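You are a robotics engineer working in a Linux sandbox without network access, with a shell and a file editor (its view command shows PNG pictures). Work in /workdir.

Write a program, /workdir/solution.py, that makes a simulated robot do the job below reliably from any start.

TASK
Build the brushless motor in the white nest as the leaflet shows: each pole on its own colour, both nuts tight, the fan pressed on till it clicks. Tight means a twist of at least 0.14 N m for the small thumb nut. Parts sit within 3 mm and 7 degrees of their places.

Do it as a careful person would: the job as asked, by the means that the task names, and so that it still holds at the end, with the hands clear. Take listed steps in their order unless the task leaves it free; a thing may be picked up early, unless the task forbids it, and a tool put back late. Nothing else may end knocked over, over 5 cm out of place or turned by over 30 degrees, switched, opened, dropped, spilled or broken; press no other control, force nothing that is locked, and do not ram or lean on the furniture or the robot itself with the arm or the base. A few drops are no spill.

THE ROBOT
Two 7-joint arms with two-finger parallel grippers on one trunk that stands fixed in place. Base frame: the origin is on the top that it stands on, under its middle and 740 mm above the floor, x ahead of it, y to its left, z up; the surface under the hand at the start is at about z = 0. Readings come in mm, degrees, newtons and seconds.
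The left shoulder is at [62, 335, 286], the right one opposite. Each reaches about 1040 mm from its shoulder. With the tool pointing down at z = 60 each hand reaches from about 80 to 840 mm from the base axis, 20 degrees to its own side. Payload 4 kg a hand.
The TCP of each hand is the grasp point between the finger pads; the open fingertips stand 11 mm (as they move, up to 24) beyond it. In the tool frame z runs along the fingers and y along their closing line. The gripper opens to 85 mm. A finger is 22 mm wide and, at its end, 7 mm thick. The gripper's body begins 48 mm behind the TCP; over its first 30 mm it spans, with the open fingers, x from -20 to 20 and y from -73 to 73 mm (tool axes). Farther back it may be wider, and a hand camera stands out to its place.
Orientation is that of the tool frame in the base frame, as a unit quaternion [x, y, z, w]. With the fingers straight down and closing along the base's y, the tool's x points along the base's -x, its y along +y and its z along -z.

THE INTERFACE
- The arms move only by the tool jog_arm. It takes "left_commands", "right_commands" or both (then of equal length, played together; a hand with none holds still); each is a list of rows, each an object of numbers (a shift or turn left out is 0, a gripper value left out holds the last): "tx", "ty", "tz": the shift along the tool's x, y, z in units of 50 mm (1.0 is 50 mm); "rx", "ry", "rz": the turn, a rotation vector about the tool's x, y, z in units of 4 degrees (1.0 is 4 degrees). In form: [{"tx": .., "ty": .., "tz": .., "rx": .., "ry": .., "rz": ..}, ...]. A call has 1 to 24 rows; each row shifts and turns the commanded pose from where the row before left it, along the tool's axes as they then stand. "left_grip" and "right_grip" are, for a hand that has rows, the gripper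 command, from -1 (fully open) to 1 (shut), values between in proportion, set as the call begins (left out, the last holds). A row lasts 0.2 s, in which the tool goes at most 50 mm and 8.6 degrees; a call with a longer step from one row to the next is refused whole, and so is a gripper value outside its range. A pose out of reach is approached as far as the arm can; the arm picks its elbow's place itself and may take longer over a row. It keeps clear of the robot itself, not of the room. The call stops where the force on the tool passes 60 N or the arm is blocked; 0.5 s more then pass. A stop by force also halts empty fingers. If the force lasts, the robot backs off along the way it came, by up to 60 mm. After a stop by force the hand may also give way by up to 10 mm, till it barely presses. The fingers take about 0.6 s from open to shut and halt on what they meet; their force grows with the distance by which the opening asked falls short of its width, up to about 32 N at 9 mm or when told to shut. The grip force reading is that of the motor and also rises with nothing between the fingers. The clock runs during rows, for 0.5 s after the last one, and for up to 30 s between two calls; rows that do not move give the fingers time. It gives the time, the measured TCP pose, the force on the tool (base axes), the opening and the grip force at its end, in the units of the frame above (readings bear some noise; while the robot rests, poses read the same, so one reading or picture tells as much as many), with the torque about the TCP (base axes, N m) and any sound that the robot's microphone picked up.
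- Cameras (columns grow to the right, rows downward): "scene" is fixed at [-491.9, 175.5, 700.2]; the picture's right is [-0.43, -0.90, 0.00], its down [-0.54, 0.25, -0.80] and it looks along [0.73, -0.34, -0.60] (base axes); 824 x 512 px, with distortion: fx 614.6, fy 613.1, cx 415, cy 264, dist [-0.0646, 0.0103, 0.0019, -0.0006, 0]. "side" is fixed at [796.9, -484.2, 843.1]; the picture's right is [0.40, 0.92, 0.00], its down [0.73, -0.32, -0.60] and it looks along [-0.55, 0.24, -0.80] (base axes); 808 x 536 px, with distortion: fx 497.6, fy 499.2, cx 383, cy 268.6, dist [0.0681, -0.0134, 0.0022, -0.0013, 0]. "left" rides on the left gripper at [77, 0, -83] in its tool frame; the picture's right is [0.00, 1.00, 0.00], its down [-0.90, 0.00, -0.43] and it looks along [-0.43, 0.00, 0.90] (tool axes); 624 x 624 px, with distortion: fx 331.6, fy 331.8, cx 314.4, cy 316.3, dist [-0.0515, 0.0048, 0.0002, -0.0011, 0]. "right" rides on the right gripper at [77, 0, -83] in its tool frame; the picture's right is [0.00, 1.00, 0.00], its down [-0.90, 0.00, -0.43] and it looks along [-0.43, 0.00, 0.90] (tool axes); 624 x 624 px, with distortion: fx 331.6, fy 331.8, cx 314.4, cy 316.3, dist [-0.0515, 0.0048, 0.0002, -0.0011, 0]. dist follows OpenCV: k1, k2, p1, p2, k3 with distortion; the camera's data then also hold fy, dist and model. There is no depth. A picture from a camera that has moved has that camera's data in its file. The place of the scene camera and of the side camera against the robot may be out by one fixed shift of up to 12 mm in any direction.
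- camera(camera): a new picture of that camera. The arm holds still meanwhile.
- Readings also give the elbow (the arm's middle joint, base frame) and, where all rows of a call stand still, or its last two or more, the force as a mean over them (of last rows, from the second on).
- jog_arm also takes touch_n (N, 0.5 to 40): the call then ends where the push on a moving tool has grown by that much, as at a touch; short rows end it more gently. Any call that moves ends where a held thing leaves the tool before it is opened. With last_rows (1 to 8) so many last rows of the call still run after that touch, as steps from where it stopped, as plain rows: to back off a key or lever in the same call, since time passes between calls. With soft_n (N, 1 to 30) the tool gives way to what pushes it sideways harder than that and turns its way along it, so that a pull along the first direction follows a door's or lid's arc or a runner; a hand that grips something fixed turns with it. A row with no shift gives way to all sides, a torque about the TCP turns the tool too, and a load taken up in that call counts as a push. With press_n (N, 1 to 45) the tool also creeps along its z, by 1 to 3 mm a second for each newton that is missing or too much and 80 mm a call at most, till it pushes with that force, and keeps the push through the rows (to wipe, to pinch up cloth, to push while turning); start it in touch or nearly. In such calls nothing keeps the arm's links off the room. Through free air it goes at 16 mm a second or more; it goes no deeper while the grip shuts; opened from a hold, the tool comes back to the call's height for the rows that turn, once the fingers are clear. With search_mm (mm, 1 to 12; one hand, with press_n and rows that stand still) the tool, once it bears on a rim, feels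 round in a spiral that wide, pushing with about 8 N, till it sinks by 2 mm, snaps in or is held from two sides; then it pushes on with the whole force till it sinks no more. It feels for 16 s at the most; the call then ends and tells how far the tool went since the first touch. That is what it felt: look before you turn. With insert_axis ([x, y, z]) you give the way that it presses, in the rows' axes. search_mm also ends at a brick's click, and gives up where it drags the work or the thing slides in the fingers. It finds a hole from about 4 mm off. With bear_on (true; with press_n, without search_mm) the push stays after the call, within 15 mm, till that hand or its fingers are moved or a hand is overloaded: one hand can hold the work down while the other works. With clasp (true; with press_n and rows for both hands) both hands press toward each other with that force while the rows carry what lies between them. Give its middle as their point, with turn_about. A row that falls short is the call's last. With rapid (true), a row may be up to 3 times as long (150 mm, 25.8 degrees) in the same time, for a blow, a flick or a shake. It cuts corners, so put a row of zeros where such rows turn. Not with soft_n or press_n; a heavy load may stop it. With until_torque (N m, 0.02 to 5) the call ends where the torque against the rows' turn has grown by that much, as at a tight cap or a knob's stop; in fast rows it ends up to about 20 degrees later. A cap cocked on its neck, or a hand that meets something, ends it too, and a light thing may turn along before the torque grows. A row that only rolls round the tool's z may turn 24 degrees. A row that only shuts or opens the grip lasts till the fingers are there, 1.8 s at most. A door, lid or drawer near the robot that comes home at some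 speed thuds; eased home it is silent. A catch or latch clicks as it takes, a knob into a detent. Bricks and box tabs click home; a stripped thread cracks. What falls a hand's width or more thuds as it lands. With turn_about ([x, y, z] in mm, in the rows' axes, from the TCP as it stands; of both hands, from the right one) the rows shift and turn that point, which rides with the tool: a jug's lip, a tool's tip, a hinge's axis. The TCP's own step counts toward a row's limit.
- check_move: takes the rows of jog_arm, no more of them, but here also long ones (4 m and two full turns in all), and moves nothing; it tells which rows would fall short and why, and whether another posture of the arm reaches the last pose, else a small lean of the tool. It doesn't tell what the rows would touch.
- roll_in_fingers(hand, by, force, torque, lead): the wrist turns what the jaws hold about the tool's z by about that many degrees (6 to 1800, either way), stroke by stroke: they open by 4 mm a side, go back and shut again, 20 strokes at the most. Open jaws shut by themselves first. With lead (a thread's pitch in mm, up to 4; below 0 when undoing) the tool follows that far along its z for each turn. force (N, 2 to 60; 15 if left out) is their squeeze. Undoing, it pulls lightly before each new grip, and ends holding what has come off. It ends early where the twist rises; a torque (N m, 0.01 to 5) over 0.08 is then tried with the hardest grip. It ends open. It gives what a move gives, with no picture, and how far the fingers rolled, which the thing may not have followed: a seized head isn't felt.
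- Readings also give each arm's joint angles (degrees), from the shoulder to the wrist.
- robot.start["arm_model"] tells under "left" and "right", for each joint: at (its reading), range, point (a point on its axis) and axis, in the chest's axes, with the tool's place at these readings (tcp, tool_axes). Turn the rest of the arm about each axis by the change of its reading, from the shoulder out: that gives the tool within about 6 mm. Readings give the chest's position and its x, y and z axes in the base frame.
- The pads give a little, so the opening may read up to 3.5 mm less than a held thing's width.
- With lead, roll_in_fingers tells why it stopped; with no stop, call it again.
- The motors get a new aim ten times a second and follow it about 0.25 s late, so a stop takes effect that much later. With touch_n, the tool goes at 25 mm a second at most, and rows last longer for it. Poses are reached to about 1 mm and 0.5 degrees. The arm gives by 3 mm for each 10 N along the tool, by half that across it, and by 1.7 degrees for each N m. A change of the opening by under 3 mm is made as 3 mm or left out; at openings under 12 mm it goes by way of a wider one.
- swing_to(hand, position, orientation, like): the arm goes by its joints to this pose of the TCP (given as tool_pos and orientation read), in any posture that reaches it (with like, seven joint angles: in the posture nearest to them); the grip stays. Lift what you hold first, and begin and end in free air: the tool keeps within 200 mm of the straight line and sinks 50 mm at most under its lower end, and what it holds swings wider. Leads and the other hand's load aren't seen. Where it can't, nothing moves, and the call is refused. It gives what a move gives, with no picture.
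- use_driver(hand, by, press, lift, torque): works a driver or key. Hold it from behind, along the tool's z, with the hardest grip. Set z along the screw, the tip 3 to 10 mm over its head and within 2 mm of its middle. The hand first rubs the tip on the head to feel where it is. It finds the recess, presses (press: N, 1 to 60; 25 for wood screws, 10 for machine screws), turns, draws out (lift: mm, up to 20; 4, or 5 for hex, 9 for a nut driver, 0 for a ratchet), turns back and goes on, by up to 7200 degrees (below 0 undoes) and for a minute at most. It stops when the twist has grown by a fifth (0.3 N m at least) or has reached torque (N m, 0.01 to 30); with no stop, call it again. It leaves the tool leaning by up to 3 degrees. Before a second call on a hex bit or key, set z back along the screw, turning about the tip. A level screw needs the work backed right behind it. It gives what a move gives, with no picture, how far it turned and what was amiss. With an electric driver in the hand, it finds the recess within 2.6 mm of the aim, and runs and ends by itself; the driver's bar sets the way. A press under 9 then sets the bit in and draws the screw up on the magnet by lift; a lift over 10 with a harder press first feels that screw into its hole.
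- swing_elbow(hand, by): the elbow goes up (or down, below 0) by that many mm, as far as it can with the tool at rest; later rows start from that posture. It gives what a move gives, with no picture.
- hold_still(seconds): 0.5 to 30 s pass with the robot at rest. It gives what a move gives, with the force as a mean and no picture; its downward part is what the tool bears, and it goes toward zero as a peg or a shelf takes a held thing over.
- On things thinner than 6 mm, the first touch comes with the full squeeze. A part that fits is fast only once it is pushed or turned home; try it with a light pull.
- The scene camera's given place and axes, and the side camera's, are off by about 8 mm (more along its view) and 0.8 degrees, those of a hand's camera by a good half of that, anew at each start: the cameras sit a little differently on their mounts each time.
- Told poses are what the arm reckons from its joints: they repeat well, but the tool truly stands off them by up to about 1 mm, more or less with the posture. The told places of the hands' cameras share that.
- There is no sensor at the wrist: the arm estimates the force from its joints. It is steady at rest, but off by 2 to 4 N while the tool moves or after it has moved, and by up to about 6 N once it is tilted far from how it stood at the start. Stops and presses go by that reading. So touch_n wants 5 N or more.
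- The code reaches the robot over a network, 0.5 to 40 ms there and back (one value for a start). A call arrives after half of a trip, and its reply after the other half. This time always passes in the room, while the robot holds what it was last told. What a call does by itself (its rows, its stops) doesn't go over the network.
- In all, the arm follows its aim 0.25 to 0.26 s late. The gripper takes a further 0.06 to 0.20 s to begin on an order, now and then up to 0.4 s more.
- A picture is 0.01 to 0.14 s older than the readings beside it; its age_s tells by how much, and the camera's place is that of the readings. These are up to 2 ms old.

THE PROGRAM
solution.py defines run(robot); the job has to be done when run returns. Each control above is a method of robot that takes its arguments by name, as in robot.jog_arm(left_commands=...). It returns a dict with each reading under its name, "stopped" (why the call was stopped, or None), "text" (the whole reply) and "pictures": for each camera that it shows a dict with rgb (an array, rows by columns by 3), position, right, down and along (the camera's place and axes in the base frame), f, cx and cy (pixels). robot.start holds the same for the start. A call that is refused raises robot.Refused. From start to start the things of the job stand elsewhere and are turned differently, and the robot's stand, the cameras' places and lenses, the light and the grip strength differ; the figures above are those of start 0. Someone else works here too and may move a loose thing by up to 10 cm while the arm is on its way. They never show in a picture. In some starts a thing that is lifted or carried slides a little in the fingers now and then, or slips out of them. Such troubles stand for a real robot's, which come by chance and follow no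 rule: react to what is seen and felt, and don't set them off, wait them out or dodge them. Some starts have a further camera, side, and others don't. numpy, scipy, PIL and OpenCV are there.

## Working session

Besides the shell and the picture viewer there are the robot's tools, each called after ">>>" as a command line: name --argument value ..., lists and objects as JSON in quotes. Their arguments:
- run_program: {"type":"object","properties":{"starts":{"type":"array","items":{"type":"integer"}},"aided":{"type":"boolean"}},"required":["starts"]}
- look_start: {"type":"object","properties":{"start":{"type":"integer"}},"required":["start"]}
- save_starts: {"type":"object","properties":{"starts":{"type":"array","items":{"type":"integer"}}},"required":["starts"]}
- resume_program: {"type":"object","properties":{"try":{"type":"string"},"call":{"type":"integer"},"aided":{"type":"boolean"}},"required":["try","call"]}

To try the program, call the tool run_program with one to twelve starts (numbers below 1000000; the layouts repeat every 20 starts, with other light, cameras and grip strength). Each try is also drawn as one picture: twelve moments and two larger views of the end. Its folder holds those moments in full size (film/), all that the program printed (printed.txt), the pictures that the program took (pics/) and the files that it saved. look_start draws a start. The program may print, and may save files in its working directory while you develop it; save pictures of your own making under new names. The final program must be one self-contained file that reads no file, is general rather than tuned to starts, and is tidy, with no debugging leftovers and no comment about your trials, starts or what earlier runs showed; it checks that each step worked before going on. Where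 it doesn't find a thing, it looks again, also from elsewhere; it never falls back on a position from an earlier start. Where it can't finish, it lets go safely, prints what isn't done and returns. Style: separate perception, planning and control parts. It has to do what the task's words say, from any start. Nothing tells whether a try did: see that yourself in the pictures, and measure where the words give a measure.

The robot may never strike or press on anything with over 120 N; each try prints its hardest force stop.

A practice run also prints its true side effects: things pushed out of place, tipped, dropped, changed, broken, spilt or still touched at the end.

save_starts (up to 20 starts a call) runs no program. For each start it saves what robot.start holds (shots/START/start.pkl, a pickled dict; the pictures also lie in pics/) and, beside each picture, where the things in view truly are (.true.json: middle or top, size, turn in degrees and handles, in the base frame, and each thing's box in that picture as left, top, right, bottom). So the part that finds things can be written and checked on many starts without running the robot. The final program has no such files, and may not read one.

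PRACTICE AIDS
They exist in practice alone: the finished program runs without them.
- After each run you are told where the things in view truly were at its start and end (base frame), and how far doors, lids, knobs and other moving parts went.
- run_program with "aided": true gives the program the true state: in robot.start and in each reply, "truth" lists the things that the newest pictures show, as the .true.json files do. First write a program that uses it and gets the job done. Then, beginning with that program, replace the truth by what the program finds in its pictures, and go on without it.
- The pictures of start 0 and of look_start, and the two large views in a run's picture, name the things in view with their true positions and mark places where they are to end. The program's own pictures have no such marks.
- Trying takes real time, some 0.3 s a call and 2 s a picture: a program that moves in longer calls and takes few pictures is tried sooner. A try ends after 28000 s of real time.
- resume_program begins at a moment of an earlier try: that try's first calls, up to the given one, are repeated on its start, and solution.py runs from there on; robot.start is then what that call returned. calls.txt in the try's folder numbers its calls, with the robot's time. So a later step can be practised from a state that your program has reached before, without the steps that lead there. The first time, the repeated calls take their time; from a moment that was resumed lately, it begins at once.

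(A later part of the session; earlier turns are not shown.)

```bash
cd /workdir; for d in runs/027*; do cut -c1-330 $d/log.txt; done
```

```text
[{'name': 'small thumb nut', 'centre': [429.0, -314.0, 7.0], 'size': [20.0, 20.0, 13.0], 'yaw': 25.0, 'tilt': 0, 'foot_top_z': [0.0, 13.0]}, {'name': 'small thumb nut', 'centre': [300.0, 86.0, 104.0], 'size': [20.0, 20.0, 13.0], 'yaw': -178.0, 'tilt': 0, 'foot_top_z': [97.0, 110.0]}]
365 roll_in_fingers left {'by': 120, 'lead': 0.8, 'torque': 0.2} at [301.3  86.5 125.5] F [-0.4 -0.3 -1.2] w 29.6 t 696.3 the twist at the wrist rose to the torque asked for {'fingers rolled': 2.0, 'strokes': 2}
   want [300.13  86.11 103.44] -150 [([300.0, 86.0, 104.0], 178.0, 0)]
--- thumb nut right 14.4 [ 429. -314.    0.] call 368
   width 20.0 held [ 0.17 -0.01 27.27]
   lower hit rel [0.3  0.16 4.16] F [ 1.1 -0.9  0.7] 388
389 roll_in_fingers right {'by': 1800, 'lead': 0.8, 'torque': 0.2} at [298.8  14.3 127.3] F [ 0.4 -0.2  0.9] w 29.6 t 793.6  {'fingers rolled': 970.0, 'strokes': 6}
390 roll_in_fingers right {'by': 1800, 'lead': 0.8, 'torque': 0.2} at [299.9  13.8 125.6] F [ 1.3 -0.4  0.8] w 29.6 t 863.6  {'fingers rolled': 900.0, 'strokes': 6}
391 roll_in_fingers right {'by': 1800, 'lead': 0.8, 'torque': 0.2} at [299.7  13.4 125.3] F [2.  0.4 1.5] w 30.3 t 902.2 the twist at the wrist rose to the torque asked for {'fingers rolled': 302.0, 'strokes': 4}
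   want [299.92  13.85 104.47] 30 [([300.0, 14.0, 104.0], 24.0, 0), ([299.0, 86.0, 104.0], 178.0, 0)]
saved s14 call 394
--- fan left 12.9 [383. 402.   0.] call 394
   fit 399 fan: moved(tool) [ 0.31 -0.   -0.06] dyaw -0.4 score 1.00 len 112 at [383.21 401.77   0.06]
   fit 406 fan: moved(tool) [ 0.47  0.09 -1.53] dyaw 0.0 score 0.73 len 134 at [383.67 401.54   1.59]
   width 42.5 held [ 0.08 -0.01 23.44]
   fit 410 fan: moved(tool) [-0.06  0.24 -0.73] dyaw -0.0 score 0.25 len 134 at [299.33  50.41 129.39]
   fit 410 model: moved(tool) [-0.19  0.06  0.01] dyaw 0.2 score 0.96 len 74 at [299.89  50.2   -0.01]
saved h14 call 410
   lower hit rel [-0.08 -0.54  1.07] F [-1.5 -0.6  0.6] 414
   want [299.89  50.2  112.56] 75 [([300.0, 50.0, 113.0], 75.0, 0)]
423 jog_arm left {'touch_n': 6.0} at [300.2  50.1 144.2] F [-0.4 -0.5  0.3] w 0.0 t 944.8 stopped in row 6 (left hand): the force on the tool changed by as much as was asked; the commanded pose now li 
424 jog_arm left  at [300.5  49.8 144. ] F [-1.1  0.5  6.5] w 0.0 t 945.5  
425 jog_arm left  at [300.3  49.7 143.8] F [-1.6  1.3 15.1] w 0.0 t 946.2  
426 jog_arm left  at [299.9  50.  142.7] F [-3.5  2.1 20.8] w 0.0 t 947.0  {'heard': 'snap'}
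427 jog_arm left  at [299.9  50.  142.7] F [-4.8  3.8 29.8] w 0.0 t 947.7  
428 jog_arm left  at [300.1  49.9 142.6] F [-5.8  5.1 36.5] w 0.0 t 948.4  
429 jog_arm left  at [300.8  49.4 142.4] F [-6.4  6.  43. ] w 0.0 t 949.1  
430 jog_arm left  at [300.8  49.4 142.3] F [-6.8  6.4 49.2] w 0.0 t 949.8  
431 jog_arm left  at [300.8  49.4 142.3] F [-7.1  6.8 51.5] w 0.0 t 950.5  
433 jog_arm left  at [299.   51.1 161.1] F [-0.3 -1.1 -0.9] w 0.0 t 951.5  
[([300.0, 49.0, 112.0], 75.0, 0)]
saved state call 434
```

View /workdir/tmp/a.png

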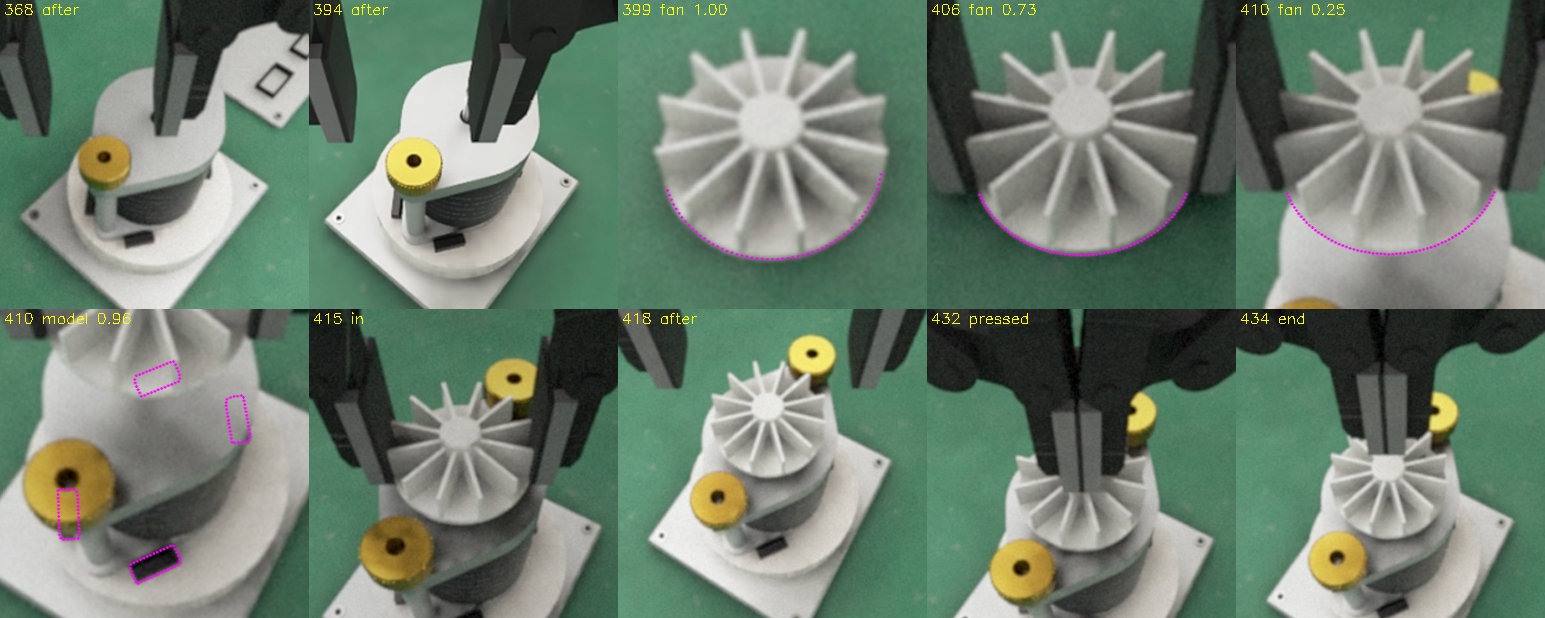

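```bash
cd /workdir && ls && wc -l src/*.py dev/*.py
```

```text
dev
pics
runs
shots
solution.py
src
start0
tmp
   156 src/a_base.py
   245 src/b_vision.py
   164 src/c_models.py
    21 src/c_scene.py
   301 src/d_plan.py
   106 src/e_control.py
    54 src/f_job.py
     5 dev/build.py
    39 dev/c1.py
    21 dev/c2.py
    20 dev/c3.py
    14 dev/c4.py
    18 dev/c5.py
  1045 dev/core.py
    38 dev/dbg.py
   100 dev/exp.py
    22 dev/show.py
   131 dev/vis.py
    92 dev/xlib.py
  2592 total
```

```bash
cd /workdir && cat src/a_base.py src/b_vision.py
```

```text
"""Builds the brushless motor in the white nest, step by step as the leaflet shows.

The file has five parts: geometry, perception, planning, control and the job itself.
Lengths are in mm and angles in degrees; places are in the robot's base frame.
"""
import functools
import heapq
import itertools

import cv2
import numpy as np
from scipy.spatial.transform import Rotation

# ======================================================================================
# Geometry: poses and simple shapes
# ======================================================================================

UP = np.array([0.0, 0.0, 1.0])


def vec(*values):
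    return np.array(values, float)


def norm(v):
    return np.linalg.norm(v, axis=-1)


def wrap(angle, period=360.0):
    return (angle + period / 2) % period - period / 2


def bearing_of(v):
    return float(np.degrees(np.arctan2(v[1], v[0])))


def heading(angle):
    return vec(np.cos(np.radians(angle)), np.sin(np.radians(angle)), 0)


def rot(x=0.0, y=0.0, z=0.0):
    """The matrix of a rotation vector."""
    return cv2.Rodrigues(np.radians(vec(x, y, z)))[0]


def rotvec(matrix):
    return Rotation.from_matrix(matrix).as_rotvec(degrees=True)


def squared_up(matrix):
    """The rotation nearest to a matrix of rounded numbers."""
    u, _, vt = np.linalg.svd(matrix)
    return u @ vt


class Pose:
    """A place and an orientation; `a @ b` chains poses, `a @ points` moves points."""

    def __init__(self, p=(0, 0, 0), R=None):
        self.p = np.array(p, float)
        self.R = np.eye(3) if R is None else R

    def __matmul__(self, other):
        if isinstance(other, Pose):
            return Pose(self @ other.p, self.R @ other.R)
        return np.asarray(other, float) @ self.R.T + self.p

    @property
    def inv(self):
        return Pose(-self.R.T @ self.p, self.R.T)

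    @property
    def yaw(self):
        return bearing_of(self.R[:, 1]) - 90

    @property
    def tilt(self):
        return float(np.degrees(np.arccos(np.clip(self.R[2, 2], -1, 1))))

    def shifted(self, v):
        return Pose(self.p + v, self.R)

    def raised(self, dz):
        return self.shifted(dz * UP)

    def at_height(self, z):
        return self.raised(z - self.p[2])

    def turned(self, R, about):
        return Pose(about + R @ (self.p - about), R @ self.R)


def upright(p, yaw=0.0):
    return Pose(p, rot(z=yaw))


def pointing_down(p, yaw, pitch=0.0):
    """A tool pose. The hand camera looks towards `yaw`; a positive pitch lifts the camera."""
    return Pose(p, rot(z=yaw) @ rot(y=pitch) @ np.diag([-1.0, 1.0, -1.0]))


def circle(r, z, x=0.0, n=48):
    a = np.arange(n) * 2 * np.pi / n
    return np.c_[x + r * np.cos(a), r * np.sin(a), np.full(n, float(z))]


def cylinder(r, z0, z1, x=0.0, n=48):
    return np.r_[circle(r, z0, x, n), circle(r, z1, x, n)]


def prism(outline, z0, z1):
    return np.array([(x, y, z) for z in (z0, z1) for x, y in outline], float)


def box(x0, x1, y0, y1, z0, z1):
    return prism(list(itertools.product((x0, x1), (y0, y1))), z0, z1)


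def loft(*sections, step=8.0):
    """Points on the skin of a body whose sections are rectangles (z, x0, x1, y0, y1)."""
    points = []
    for first, last in itertools.pairwise(sections):
        for z, x0, x1, y0, y1 in np.linspace(first, last, int(abs(last[0] - first[0]) / step) + 2):
            xs, ys = (np.linspace(a, b, int((b - a) / step) + 2) for a, b in ((x0, x1), (y0, y1)))
            points += [(x, y, z) for x in xs for y in ys if x in (x0, x1) or y in (y0, y1) or z == sections[0][0]]
    return np.array(points)


class Block:
    """A box with rounded upright edges; with neither length nor width it is a cylinder."""

    def __init__(self, radius, z0, z1, x=0.0, half=(0, 0), pose=Pose()):
        self.radius, self.z0, self.z1, self.half = radius, z0, z1, vec(*half)
        self.pose = pose @ Pose((x, 0, 0))

    def at(self, pose):
        return Block(self.radius, self.z0, self.z1, 0.0, self.half, pose @ self.pose)

    def distance(self, points):
        q = (points - self.pose.p) @ self.pose.R
        beside = np.abs(q[..., :2]) - self.half
        beside = norm(np.maximum(beside, 0)) + np.minimum(beside.max(-1), 0) - self.radius
        above = np.maximum(self.z0 - q[..., 2], q[..., 2] - self.z1)
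        return np.hypot(np.maximum(beside, 0), np.maximum(above, 0)) + np.minimum(np.maximum(beside, above), 0)

    @property
    def points(self):
        ring = circle(1.0, 0, n=16) @ rot(z=11.25).T
        ring = self.radius * ring[:, :2] + np.sign(ring[:, :2]) * self.half
        return self.pose @ np.array([(x, y, z) for z in np.linspace(self.z0, self.z1, 4) for x, y in ring])


def distance_to(blocks, points):
    return np.min([block.distance(points) for block in blocks], 0)


# ======================================================================================
# Perception: cameras and the fitting of outlines
# ======================================================================================

CAMERA_PLACE = vec(77, 0, -83)


def fingertip(opening):
    """How far the fingertips stand beyond the TCP at this opening."""
    return float(np.interp(opening, (0, 12, 21, 32, 43, 54, 64, 75, 85),
                           (23.8, 24.1, 24.0, 23.2, 22.0, 20.2, 17.9, 14.6, 10.8)))


def finger_solids(opening):
    """Convex pieces that cover the gripper as its own camera sees it, in the tool frame."""
    tip, half = fingertip(opening), opening / 2
    solids = [box(-22, 22, -45, 45, -100, -46)]
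    for side in (np.diag([1.0, 1, 1]), np.diag([1.0, -1, 1])):
        pad = np.r_[box(-11, 11, half, half + 7, tip - 39, tip - 3.5), box(-7, 7, half, half + 7, tip, tip)]
        bone = box(-8, 8, half + 6, half + 14, tip - 39, tip - 6)
        links = np.r_[box(-16, 16, half + 4, half + 33, tip - 58, tip - 39), box(-20, 20, 5, 76, -75, -60)]
        solids += [pad @ side, bone @ side, links @ side]
    return solids


class Mount:
    """How a hand camera sits on its tool: as told, and as it truly does."""

    def __init__(self, told):
        self.told = told
        self.true = told


class View:
    """A picture from a hand camera, with the tool pose and the opening it was taken at."""

    def __init__(self, picture, mount, tool, opening):
        self.rgb = np.asarray(picture["rgb"])
        self.mount, self.tool, self.opening = mount, tool, opening
        self.told = camera_pose(picture)  # DEV
        self.lens = np.array([[picture["f"], 0, picture["cx"]],
                              [0, picture.get("fy", picture["f"]), picture["cy"]], [0, 0, 1]], float)
        self.dist = np.array(picture.get("dist", np.zeros(5)), float)
        self._clear = None

    @property
    def camera(self):
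        return self.tool @ self.mount.true

    def project(self, points):
        """Pixels of points; what lies behind or far beside the camera lands outside the picture."""
        c = self.camera.inv @ points
        depth = np.maximum(c[..., 2], 1e-3)
        x, y = np.clip(c[..., 0] / depth, -1.8, 1.8), np.clip(c[..., 1] / depth, -1.8, 1.8)
        k1, k2, p1, p2, k3 = self.dist
        r2 = x * x + y * y
        gain = 1 + r2 * (k1 + r2 * (k2 + r2 * k3))
        x, y = (x * gain + 2 * p1 * x * y + p2 * (r2 + 2 * x * x),
                y * gain + p1 * (r2 + 2 * y * y) + 2 * p2 * x * y)
        return np.stack([self.lens[0, 0] * x + self.lens[0, 2], self.lens[1, 1] * y + self.lens[1, 2]], -1)

    def on_level(self, pixels, z):
        """Where the lines of sight through these pixels meet the level z."""
        flat = cv2.undistortPoints(np.asarray(pixels, float).reshape(-1, 1, 2), self.lens, self.dist)
        camera = self.camera
        rays = np.c_[flat.reshape(-1, 2), np.ones(len(flat))] @ camera.R.T
        return camera.p + rays * ((z - camera.p[2]) / np.minimum(rays[:, 2], -1e-3))[:, None]

    def covered_by(self, solids, margin):
        """The mask of the pixels within `margin` of the given convex solids."""
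        mask = np.zeros(self.rgb.shape[:2], np.uint8)
        for solid in solids:
            hull = cv2.convexHull(np.round(16 * self.project(solid)).astype(np.int32))
            cv2.fillConvexPoly(mask, hull, 1, shift=4)
        return cv2.dilate(mask, disc(margin)) > 0

    @property
    def clear(self):
        """The mask of the pixels that the gripper does not hide."""
        if self._clear is None or self._clear[0] is not self.mount.true:
            margin = 14 if self.mount.true is self.mount.told else 3
            mask = ~self.covered_by([self.tool @ s for s in finger_solids(self.opening)], margin)
            mask[:3], mask[-3:], mask[:, :3], mask[:, -3:] = False, False, False, False
            self._clear = (self.mount.true, mask)
        return self._clear[1]

    def colours(self, pixels, method=cv2.INTER_LINEAR):
        """The colours at a two-dimensional array of pixels."""
        pixels = pixels.astype(np.float32)
        return cv2.remap(self.rgb.astype(np.float32), pixels[..., 0], pixels[..., 1], method)


def camera_pose(picture):
    return Pose(picture["position"], squared_up(np.c_[picture["right"], picture["down"], picture["along"]]))


def disc(radius):
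    return cv2.getStructuringElement(cv2.MORPH_ELLIPSE, (2 * radius + 1, 2 * radius + 1))


def mask_at(mask, pixels):
    col = np.clip(np.round(pixels[..., 0]).astype(int), 0, mask.shape[1] - 1)
    row = np.clip(np.round(pixels[..., 1]).astype(int), 0, mask.shape[0] - 1)
    return mask[row, col]


def tone(*weights):
    """A measure of colour that is a weighted sum of red, green and blue."""
    return lambda rgb: rgb @ np.array(weights, np.float32)


LIGHT, DARK = tone(1 / 3, 1 / 3, 1 / 3), tone(-1 / 3, -1 / 3, -1 / 3)
PALE, NOT_GREEN, WARM = tone(0.7, -0.2, 0.3), tone(0.7, -1.2, 0.5), tone(0.8, -0.8, 0)
HUES = {"red": tone(0.7, -0.5, -0.2), "yellow": tone(0.5, 0.2, -0.7), "blue": tone(-0.3, -0.5, 0.8)}


def vivid(rgb):
    return rgb.max(-1) - rgb.min(-1)


def dull(rgb):
    return -vivid(rgb)


class Outline:
    """The outline of a convex solid, inside which `measure` is higher than around it.

    `where` picks the stretches to use, from their points and the eye in the part's frame;
    `behind` lists solids of the same part that may hide them.
    """

    def __init__(self, solid, measure, where=None, behind=()):
        self.solid, self.measure, self.where, self.behind = solid, measure, where, list(behind)

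    def samples(self, view, pose, step):
        """Points along the outline in the part's frame, and its outward normals in the picture."""
        pixels = view.project(pose @ self.solid)
        first = cv2.convexHull(pixels.astype(np.float32), returnPoints=False)[:, 0]
        second = np.roll(first, -1)
        sides = pixels[second] - pixels[first]
        lengths = np.maximum(norm(sides), 1e-6)
        ends = np.r_[0, np.cumsum(lengths)]
        along = np.arange(step / 2, ends[-1], step)
        k = np.searchsorted(ends, along, "right") - 1
        share = ((along - ends[k]) / lengths[k])[:, None]
        eye = pose.inv @ view.camera.p
        a, b = self.solid[first[k]], self.solid[second[k]]
        near, far = norm(a - eye)[:, None], norm(b - eye)[:, None]
        points = a + (b - a) * share * near / (share * near + (1 - share) * far)
        normals = np.c_[sides[k, 1], -sides[k, 0]] / lengths[k, None]
        if np.sum((pixels[first[k]] - pixels.mean(0)) * normals) < 0:
            normals = -normals
        keep = np.ones(len(points), bool) if self.where is None else self.where(points, eye)
        if self.behind and keep.any():
            hidden = view.covered_by([pose @ s for s in self.behind], 1)
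            keep &= ~mask_at(hidden, view.project(pose @ points))
        return points[keep], normals[keep]


def find_edges(view, pixels, normals, reach, measure):
    """How far along each normal the measure drops most steeply, and whether it clearly does."""
    steps = np.arange(-reach - 1.5, reach + 1.51, 0.5)
    profile = measure(view.colours(pixels[:, None] + steps[None, :, None] * normals[:, None], cv2.INTER_CUBIC))
    drop = profile[:, :-4] + profile[:, 1:-3] - profile[:, 3:-1] - profile[:, 4:]
    steps = steps[2:-2]
    rows = np.arange(len(drop))
    k = np.argmax(drop[:, 1:-1] * np.exp(-0.5 * (steps[1:-1] / reach) ** 2), 1) + 1
    for _ in range(2):
        k = np.clip(k + (drop[rows, k + 1] > drop[rows, k]) - (drop[rows, k - 1] > drop[rows, k]), 1, len(steps) - 2)
    before, peak, after = drop[rows, k - 1], drop[rows, k], drop[rows, k + 1]
    offsets = steps[k] + 0.25 * (before - after) / np.minimum(before - 2 * peak + after, -1e-3)
    return offsets, (peak > 14) & (peak >= before) & (peak >= after)


def match_outlines(model, pose, view, reach, hiders, step):
    """Model points with their normals, the edges found for them, and how many were sought."""
    usable = view.clear & ~view.covered_by(hiders, 2) if len(hiders) else view.clear
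    found, sought = [(np.zeros((0, 3)), np.zeros((0, 2)), np.zeros((0, 2)))], 0
    for outline in model:
        points, normals = outline.samples(view, pose, step)
        pixels = view.project(pose @ points)
        keep = mask_at(usable, pixels)
        if keep.any():
            points, normals, pixels = points[keep], normals[keep], pixels[keep]
            offsets, good = find_edges(view, pixels, normals, reach, outline.measure)
            found.append((points[good], normals[good], (pixels + offsets[:, None] * normals)[good]))
            sought += len(points)
    return *(np.concatenate(column) for column in zip(*found)), sought


class Fit:
    """A fitted pose, the share of the model's outlines seen there, and their length in pixels."""

    def __init__(self, pose, score, length):
        self.pose, self.score, self.length = pose, score, length


ON_LEVEL = (10, 10, 0, 0, 0, 20)
FREE = (10, 10, 10, 20, 20, 20)


def fit_pose(model, pose, views, freedom=ON_LEVEL, reaches=(6, 4, 2.5, 2), pivot=(0, 0, 0),
             axes=None, hiders=(), mount_freedom=(0,) * 6, step=1.5):
    """Moves a model till its outlines lie on the edges in the views.

    `freedom` tells how far the pose may be off along and about `axes` (the base's if left
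    out), turning about `pivot` in the part's frame; `mount_freedom` does so for the camera.
    """
    axes = np.eye(3) if axes is None else axes
    spread = vec(*freedom, *mount_freedom)
    free = spread > 0
    prior = np.diag(1 / spread[free] ** 2)
    moved, score, length = np.zeros(12), 0.0, 0.0
    for reach in reaches:
        centre = pose @ pivot
        slopes, errors, sought = [], [], 0
        for view in views:
            points, normals, edges, count = match_outlines(model, pose, view, reach, hiders, step)
            points = pose @ points
            pixels = view.project(points)
            g = np.stack([np.sum((view.project(points + 0.01 * e) - pixels) * normals, 1) / 0.01
                          for e in np.eye(3)], 1)
            slopes.append(np.c_[g @ axes, np.radians(np.cross(points - centre, g)) @ axes, -g @ view.tool.R,
                                -np.radians(np.cross(points - view.camera.p, g)) @ view.tool.R])
            errors.append(np.sum((pixels - edges) * normals, 1))
            sought += count
        slope, error = np.concatenate(slopes)[:, free], np.concatenate(errors)
        if len(error) < 8:
            return Fit(pose, 0.0, sought * step)
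        change = np.zeros(free.sum())
        for scale in np.maximum(reach * vec(1, 0.6, 0.4, 0.3, 0.2, 0.2), 0.5):
            weight = (1 + ((error + slope @ change) / scale) ** 2) ** -1.5
            change = -np.linalg.solve(slope.T @ (weight[:, None] * slope) + prior,
                                      slope.T @ (weight * error) + prior @ moved[free])
        score, length = float(np.sum(np.abs(error + slope @ change) < 0.9) / sought), sought * step
        delta = np.zeros(12)
        delta[free] = change
        moved += delta
        pose = pose.turned(rot(*(axes @ delta[3:6])), centre).shifted(axes @ delta[:3])
        if free[6:].any():
            mount = views[0].mount
            mount.true = Pose(mount.true.p + delta[6:9], rot(*delta[9:]) @ mount.true.R)
    return Fit(pose, score, length)
```

```bash
cd /workdir && cat src/c_models.py src/c_scene.py
```

```text
# ======================================================================================
# Perception: what the parts look like. Each has its origin in the middle of its foot.
# ======================================================================================

NEST_TOP = 32.0
STUD_X = 36.0
POLE_RADIUS = 19.0          # from the motor's axis to the middle of a pole


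def nest_model():
    outlines = []
    normal = heading(54.3)[:2]
    along = vec(normal[1], -normal[0])
    section = ((0, 0), (5.9, 0), (5.9, 6), (2, 6), (0, 4.1))
    for mirror in itertools.product((1, -1), repeat=2):
        block = [(*((vec(28.5, 14.6) + out * normal + end * along) * mirror), NEST_TOP + z)
                 for out, z in section for end in (-7.95, 7.95)]
        outlines.append(Outline(np.array(block), DARK))
    return outlines


def diamond(z0, z1):
    return np.r_[cylinder(28, z0, z1), cylinder(7, z0, z1, STUD_X), cylinder(7, z0, z1, -STUD_X)]


def flange_posts():
    return [solid for x in (STUD_X, -STUD_X) for solid in (cylinder(5, 8, 57, x, 12), cylinder(3, 57, 73, x, 12))]


def front_flange_model():
    floor, rim = 8.2, 14.0

    def in_pocket(points, _):
        return np.abs(wrap(np.degrees(np.arctan2(points[:, 1], points[:, 0])), 60)) > 9

    def wall(sign):
        return lambda points, eye: in_pocket(points, eye) & (sign * np.sum(points * (eye - points) * (1, 1, 0), 1) > 0)

    def mid_rib(points, _):
        return np.abs(norm(points[:, :2]) - 18) < 3.2

    posts = flange_posts()
    outlines = [Outline(cylinder(12.8, floor, rim - 1), dull, in_pocket, posts),
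                Outline(circle(23.4, floor), vivid, wall(-1), posts),
                Outline(circle(23.7, rim), vivid, wall(1), posts)]
    for angle in range(0, 360, 60):
        rib = np.r_[box(12, 24, -1.0, 1.0, floor, rim - 1), box(12, 24, -0.4, 0.4, rim, rim)]
        outlines.append(Outline(rib @ rot(z=angle).T, dull, mid_rib, posts))
    return outlines


def wedge(inner, outer, gap, z0, z1):
    end = np.radians(30) - np.arcsin(gap / outer)
    half = inner * np.tan(np.radians(30)) - gap / np.cos(np.radians(30))
    arc = [(outer * np.cos(a), outer * np.sin(a)) for a in np.linspace(-end, end, 9)]
    return prism(arc + [(inner, half), (inner, -half)], z0, z1) - (POLE_RADIUS, 0, 0)


POLE_CAP = wedge(13, 24.8, 0.35, 32, 36)
POLE_BODY = wedge(13, 24.8, 0.35, 6, 36)
POLE_COLLAR = wedge(13, 24.8, 0.35, 6, 7.6)
POLE_FOOT = wedge(13.5, 23.3, 1.4, 0, 6)


def pole_model(colour):
    return [Outline(POLE_CAP, HUES[colour])]


class Pinch:
    """Where on a part the fingers may close: the pads' middle, their line and the width."""

    def __init__(self, centre, angle, width):
        self.centre, self.axis, self.width = vec(*centre), heading(angle), width


def all_round(z, width, x=0.0):
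    return [Pinch((x, 0, z), angle, width) for angle in range(0, 180, 15)]


class Kind:
    """A kind of part. It is fitted by one of its `holds`; `others` serve to move it about.

    It looks the same when turned by `period`.
    """

    def __init__(self, name, model, blocks, holds, others=(), count=1, period=15):
        self.name, self.model, self.blocks, self.count, self.period = name, model, blocks, count, period
        self.holds, self.pinches = holds, [*holds, *others]
        self.points = np.concatenate([block.points for block in blocks])
        self.height = max(block.z1 for block in blocks)


def diamond_blocks(height):
    return [Block(28, 0, height), Block(7, 0, height, half=(STUD_X, 0)), Block(14, 0, height, half=(20, 0))]


def near_side(points, eye):
    return np.sum(points * (eye - points) * (1, 1, 0), 1) > 0


def far_side(points, eye):
    return ~near_side(points, eye)


BRASS = tone(1, 0, -0.3)
FRONT_FLANGE = Kind(
    "front flange", front_flange_model(),
    [*diamond_blocks(8), Block(25, 8, 14), *(Block(r, 8, top, x) for x in (STUD_X, -STUD_X) for r, top in ((5, 57), (3, 73)))],
    [Pinch((0, 0, 7.2), 90, 56)], all_round(48, 9.5, STUD_X) + all_round(48, 9.5, -STUD_X), period=180)
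POLES = {colour: Kind(
    colour + " pole", pole_model(colour), [Block(4, 0, 36, half=(2, 8))], [Pinch((0, 0, 32), 0, 12)],
    [Pinch((0, 0, 22), angle, 12) for angle in (0, -20, 20)] + [Pinch((2.6, 0, 22), 90, 24)], count=2, period=360)
    for colour in HUES}
ROTOR = Kind("rotor", [Outline(cylinder(11.4, 32, 55.5), DARK)], [Block(11.5, 28, 56), Block(4.5, 0, 69), Block(3, 69, 100)],
             all_round(84, 6))
RING = Kind("connection ring", [Outline(cylinder(24, 3, 10.6), WARM), Outline(circle(7, 10.8), DARK)],
            [Block(24, 3, 11.5), Block(12, 0, 3)], all_round(10, 48), period=30)
HOUSING = Kind("housing", [Outline(cylinder(28, 0, 47.6), DARK)], [Block(28, 0, 48)], all_round(36, 56))
BEARING = Kind("bearing", [Outline(circle(9.2, 7), DARK), Outline(circle(5.4, 7), LIGHT)], [Block(11, 0, 7)], all_round(7.2, 22))
REAR_FLANGE = Kind("rear flange", [Outline(diamond(9, 9), PALE), Outline(circle(4.35, 9), DARK),
                                   *(Outline(circle(2.9, 9, x), DARK) for x in (STUD_X, -STUD_X))],
                   diamond_blocks(9), [Pinch((0, 0, 7.5), 90, 56)],
                   [Pinch((0, 0, 7.5), 90 + angle, 56) for angle in (-25, 25)], period=180)
NUT = Kind("thumb nut", [Outline(circle(9.5, 13), BRASS), Outline(circle(2.8, 13), DARK)], [Block(10, 3, 13), Block(5, 0, 3)],
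           all_round(9.5, 20), count=2)
FAN = Kind("fan", [Outline(cylinder(21.9, 0, 2), PALE, near_side)], [Block(22, 0, 15)], all_round(7.2, 44))
KINDS = [FRONT_FLANGE, *POLES.values(), ROTOR, RING, HOUSING, BEARING, REAR_FLANGE, NUT, FAN]


class Thing:
    """A part of some kind at some pose."""

    def __init__(self, kind, pose):
        self.kind, self.pose = kind, pose

    @property
    def blocks(self):
        return [block.at(self.pose) for block in self.kind.blocks]

    @property
    def points(self):
        return self.pose @ self.kind.points

    @property
    def solids(self):
        return [block.points for block in self.blocks]

    @property
    def middle(self):
        return self.points.mean(0)

    @property
    def stands(self):
        return self.pose.tilt < 6


NEST_BLOCKS = [Block(47, 0, NEST_TOP), Block(0, 0, 9, half=(59, 52))]
STAND_BLOCKS = [Block(14, 0, 34)]
LEAFLET_SLOPE, LEAFLET_SIZE = 60.0, (306.0, 420.0)
LEAFLET_BLOCK = Block(0, -120, 0, LEAFLET_SIZE[0] / 2, vec(*LEAFLET_SIZE) / 2, Pose(R=rot(y=-LEAFLET_SLOPE)))
MAST_BLOCKS = [Block(46, 0, 46, -7), Block(36, 46, 92, -3), Block(8, 90, 117, -28, (73, 15)), Block(33, 88, 123, -78),
               Block(20, 0, 700, pose=Pose((0, 0, 100), rot(y=-14.5)))]


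class Scene:
    """What is known of the bench."""

    def __init__(self, shoulders):
        self.shoulders = shoulders
        self.nest = self.leaflet = self.stand = None
        self.loose, self.built = [], []

    def obstacles(self, arm=None, without=()):
        blocks = list(MAST_BLOCKS)
        for shoulder in self.shoulders:
            own = arm is None or norm(shoulder - arm.shoulder) < 1
            blocks.append(Block(58, 0, 340 if own else 780, pose=Pose(shoulder * (1, 1, 0))))
        for pose, shapes in ((self.nest, NEST_BLOCKS), (self.leaflet, [LEAFLET_BLOCK]), (self.stand, STAND_BLOCKS)):
            blocks += [shape.at(pose) for shape in shapes if pose is not None]
        return blocks + [block for thing in self.loose + self.built if thing not in without for block in thing.blocks]

    def is_bare(self, points):
        return np.ones(len(points), bool)
```

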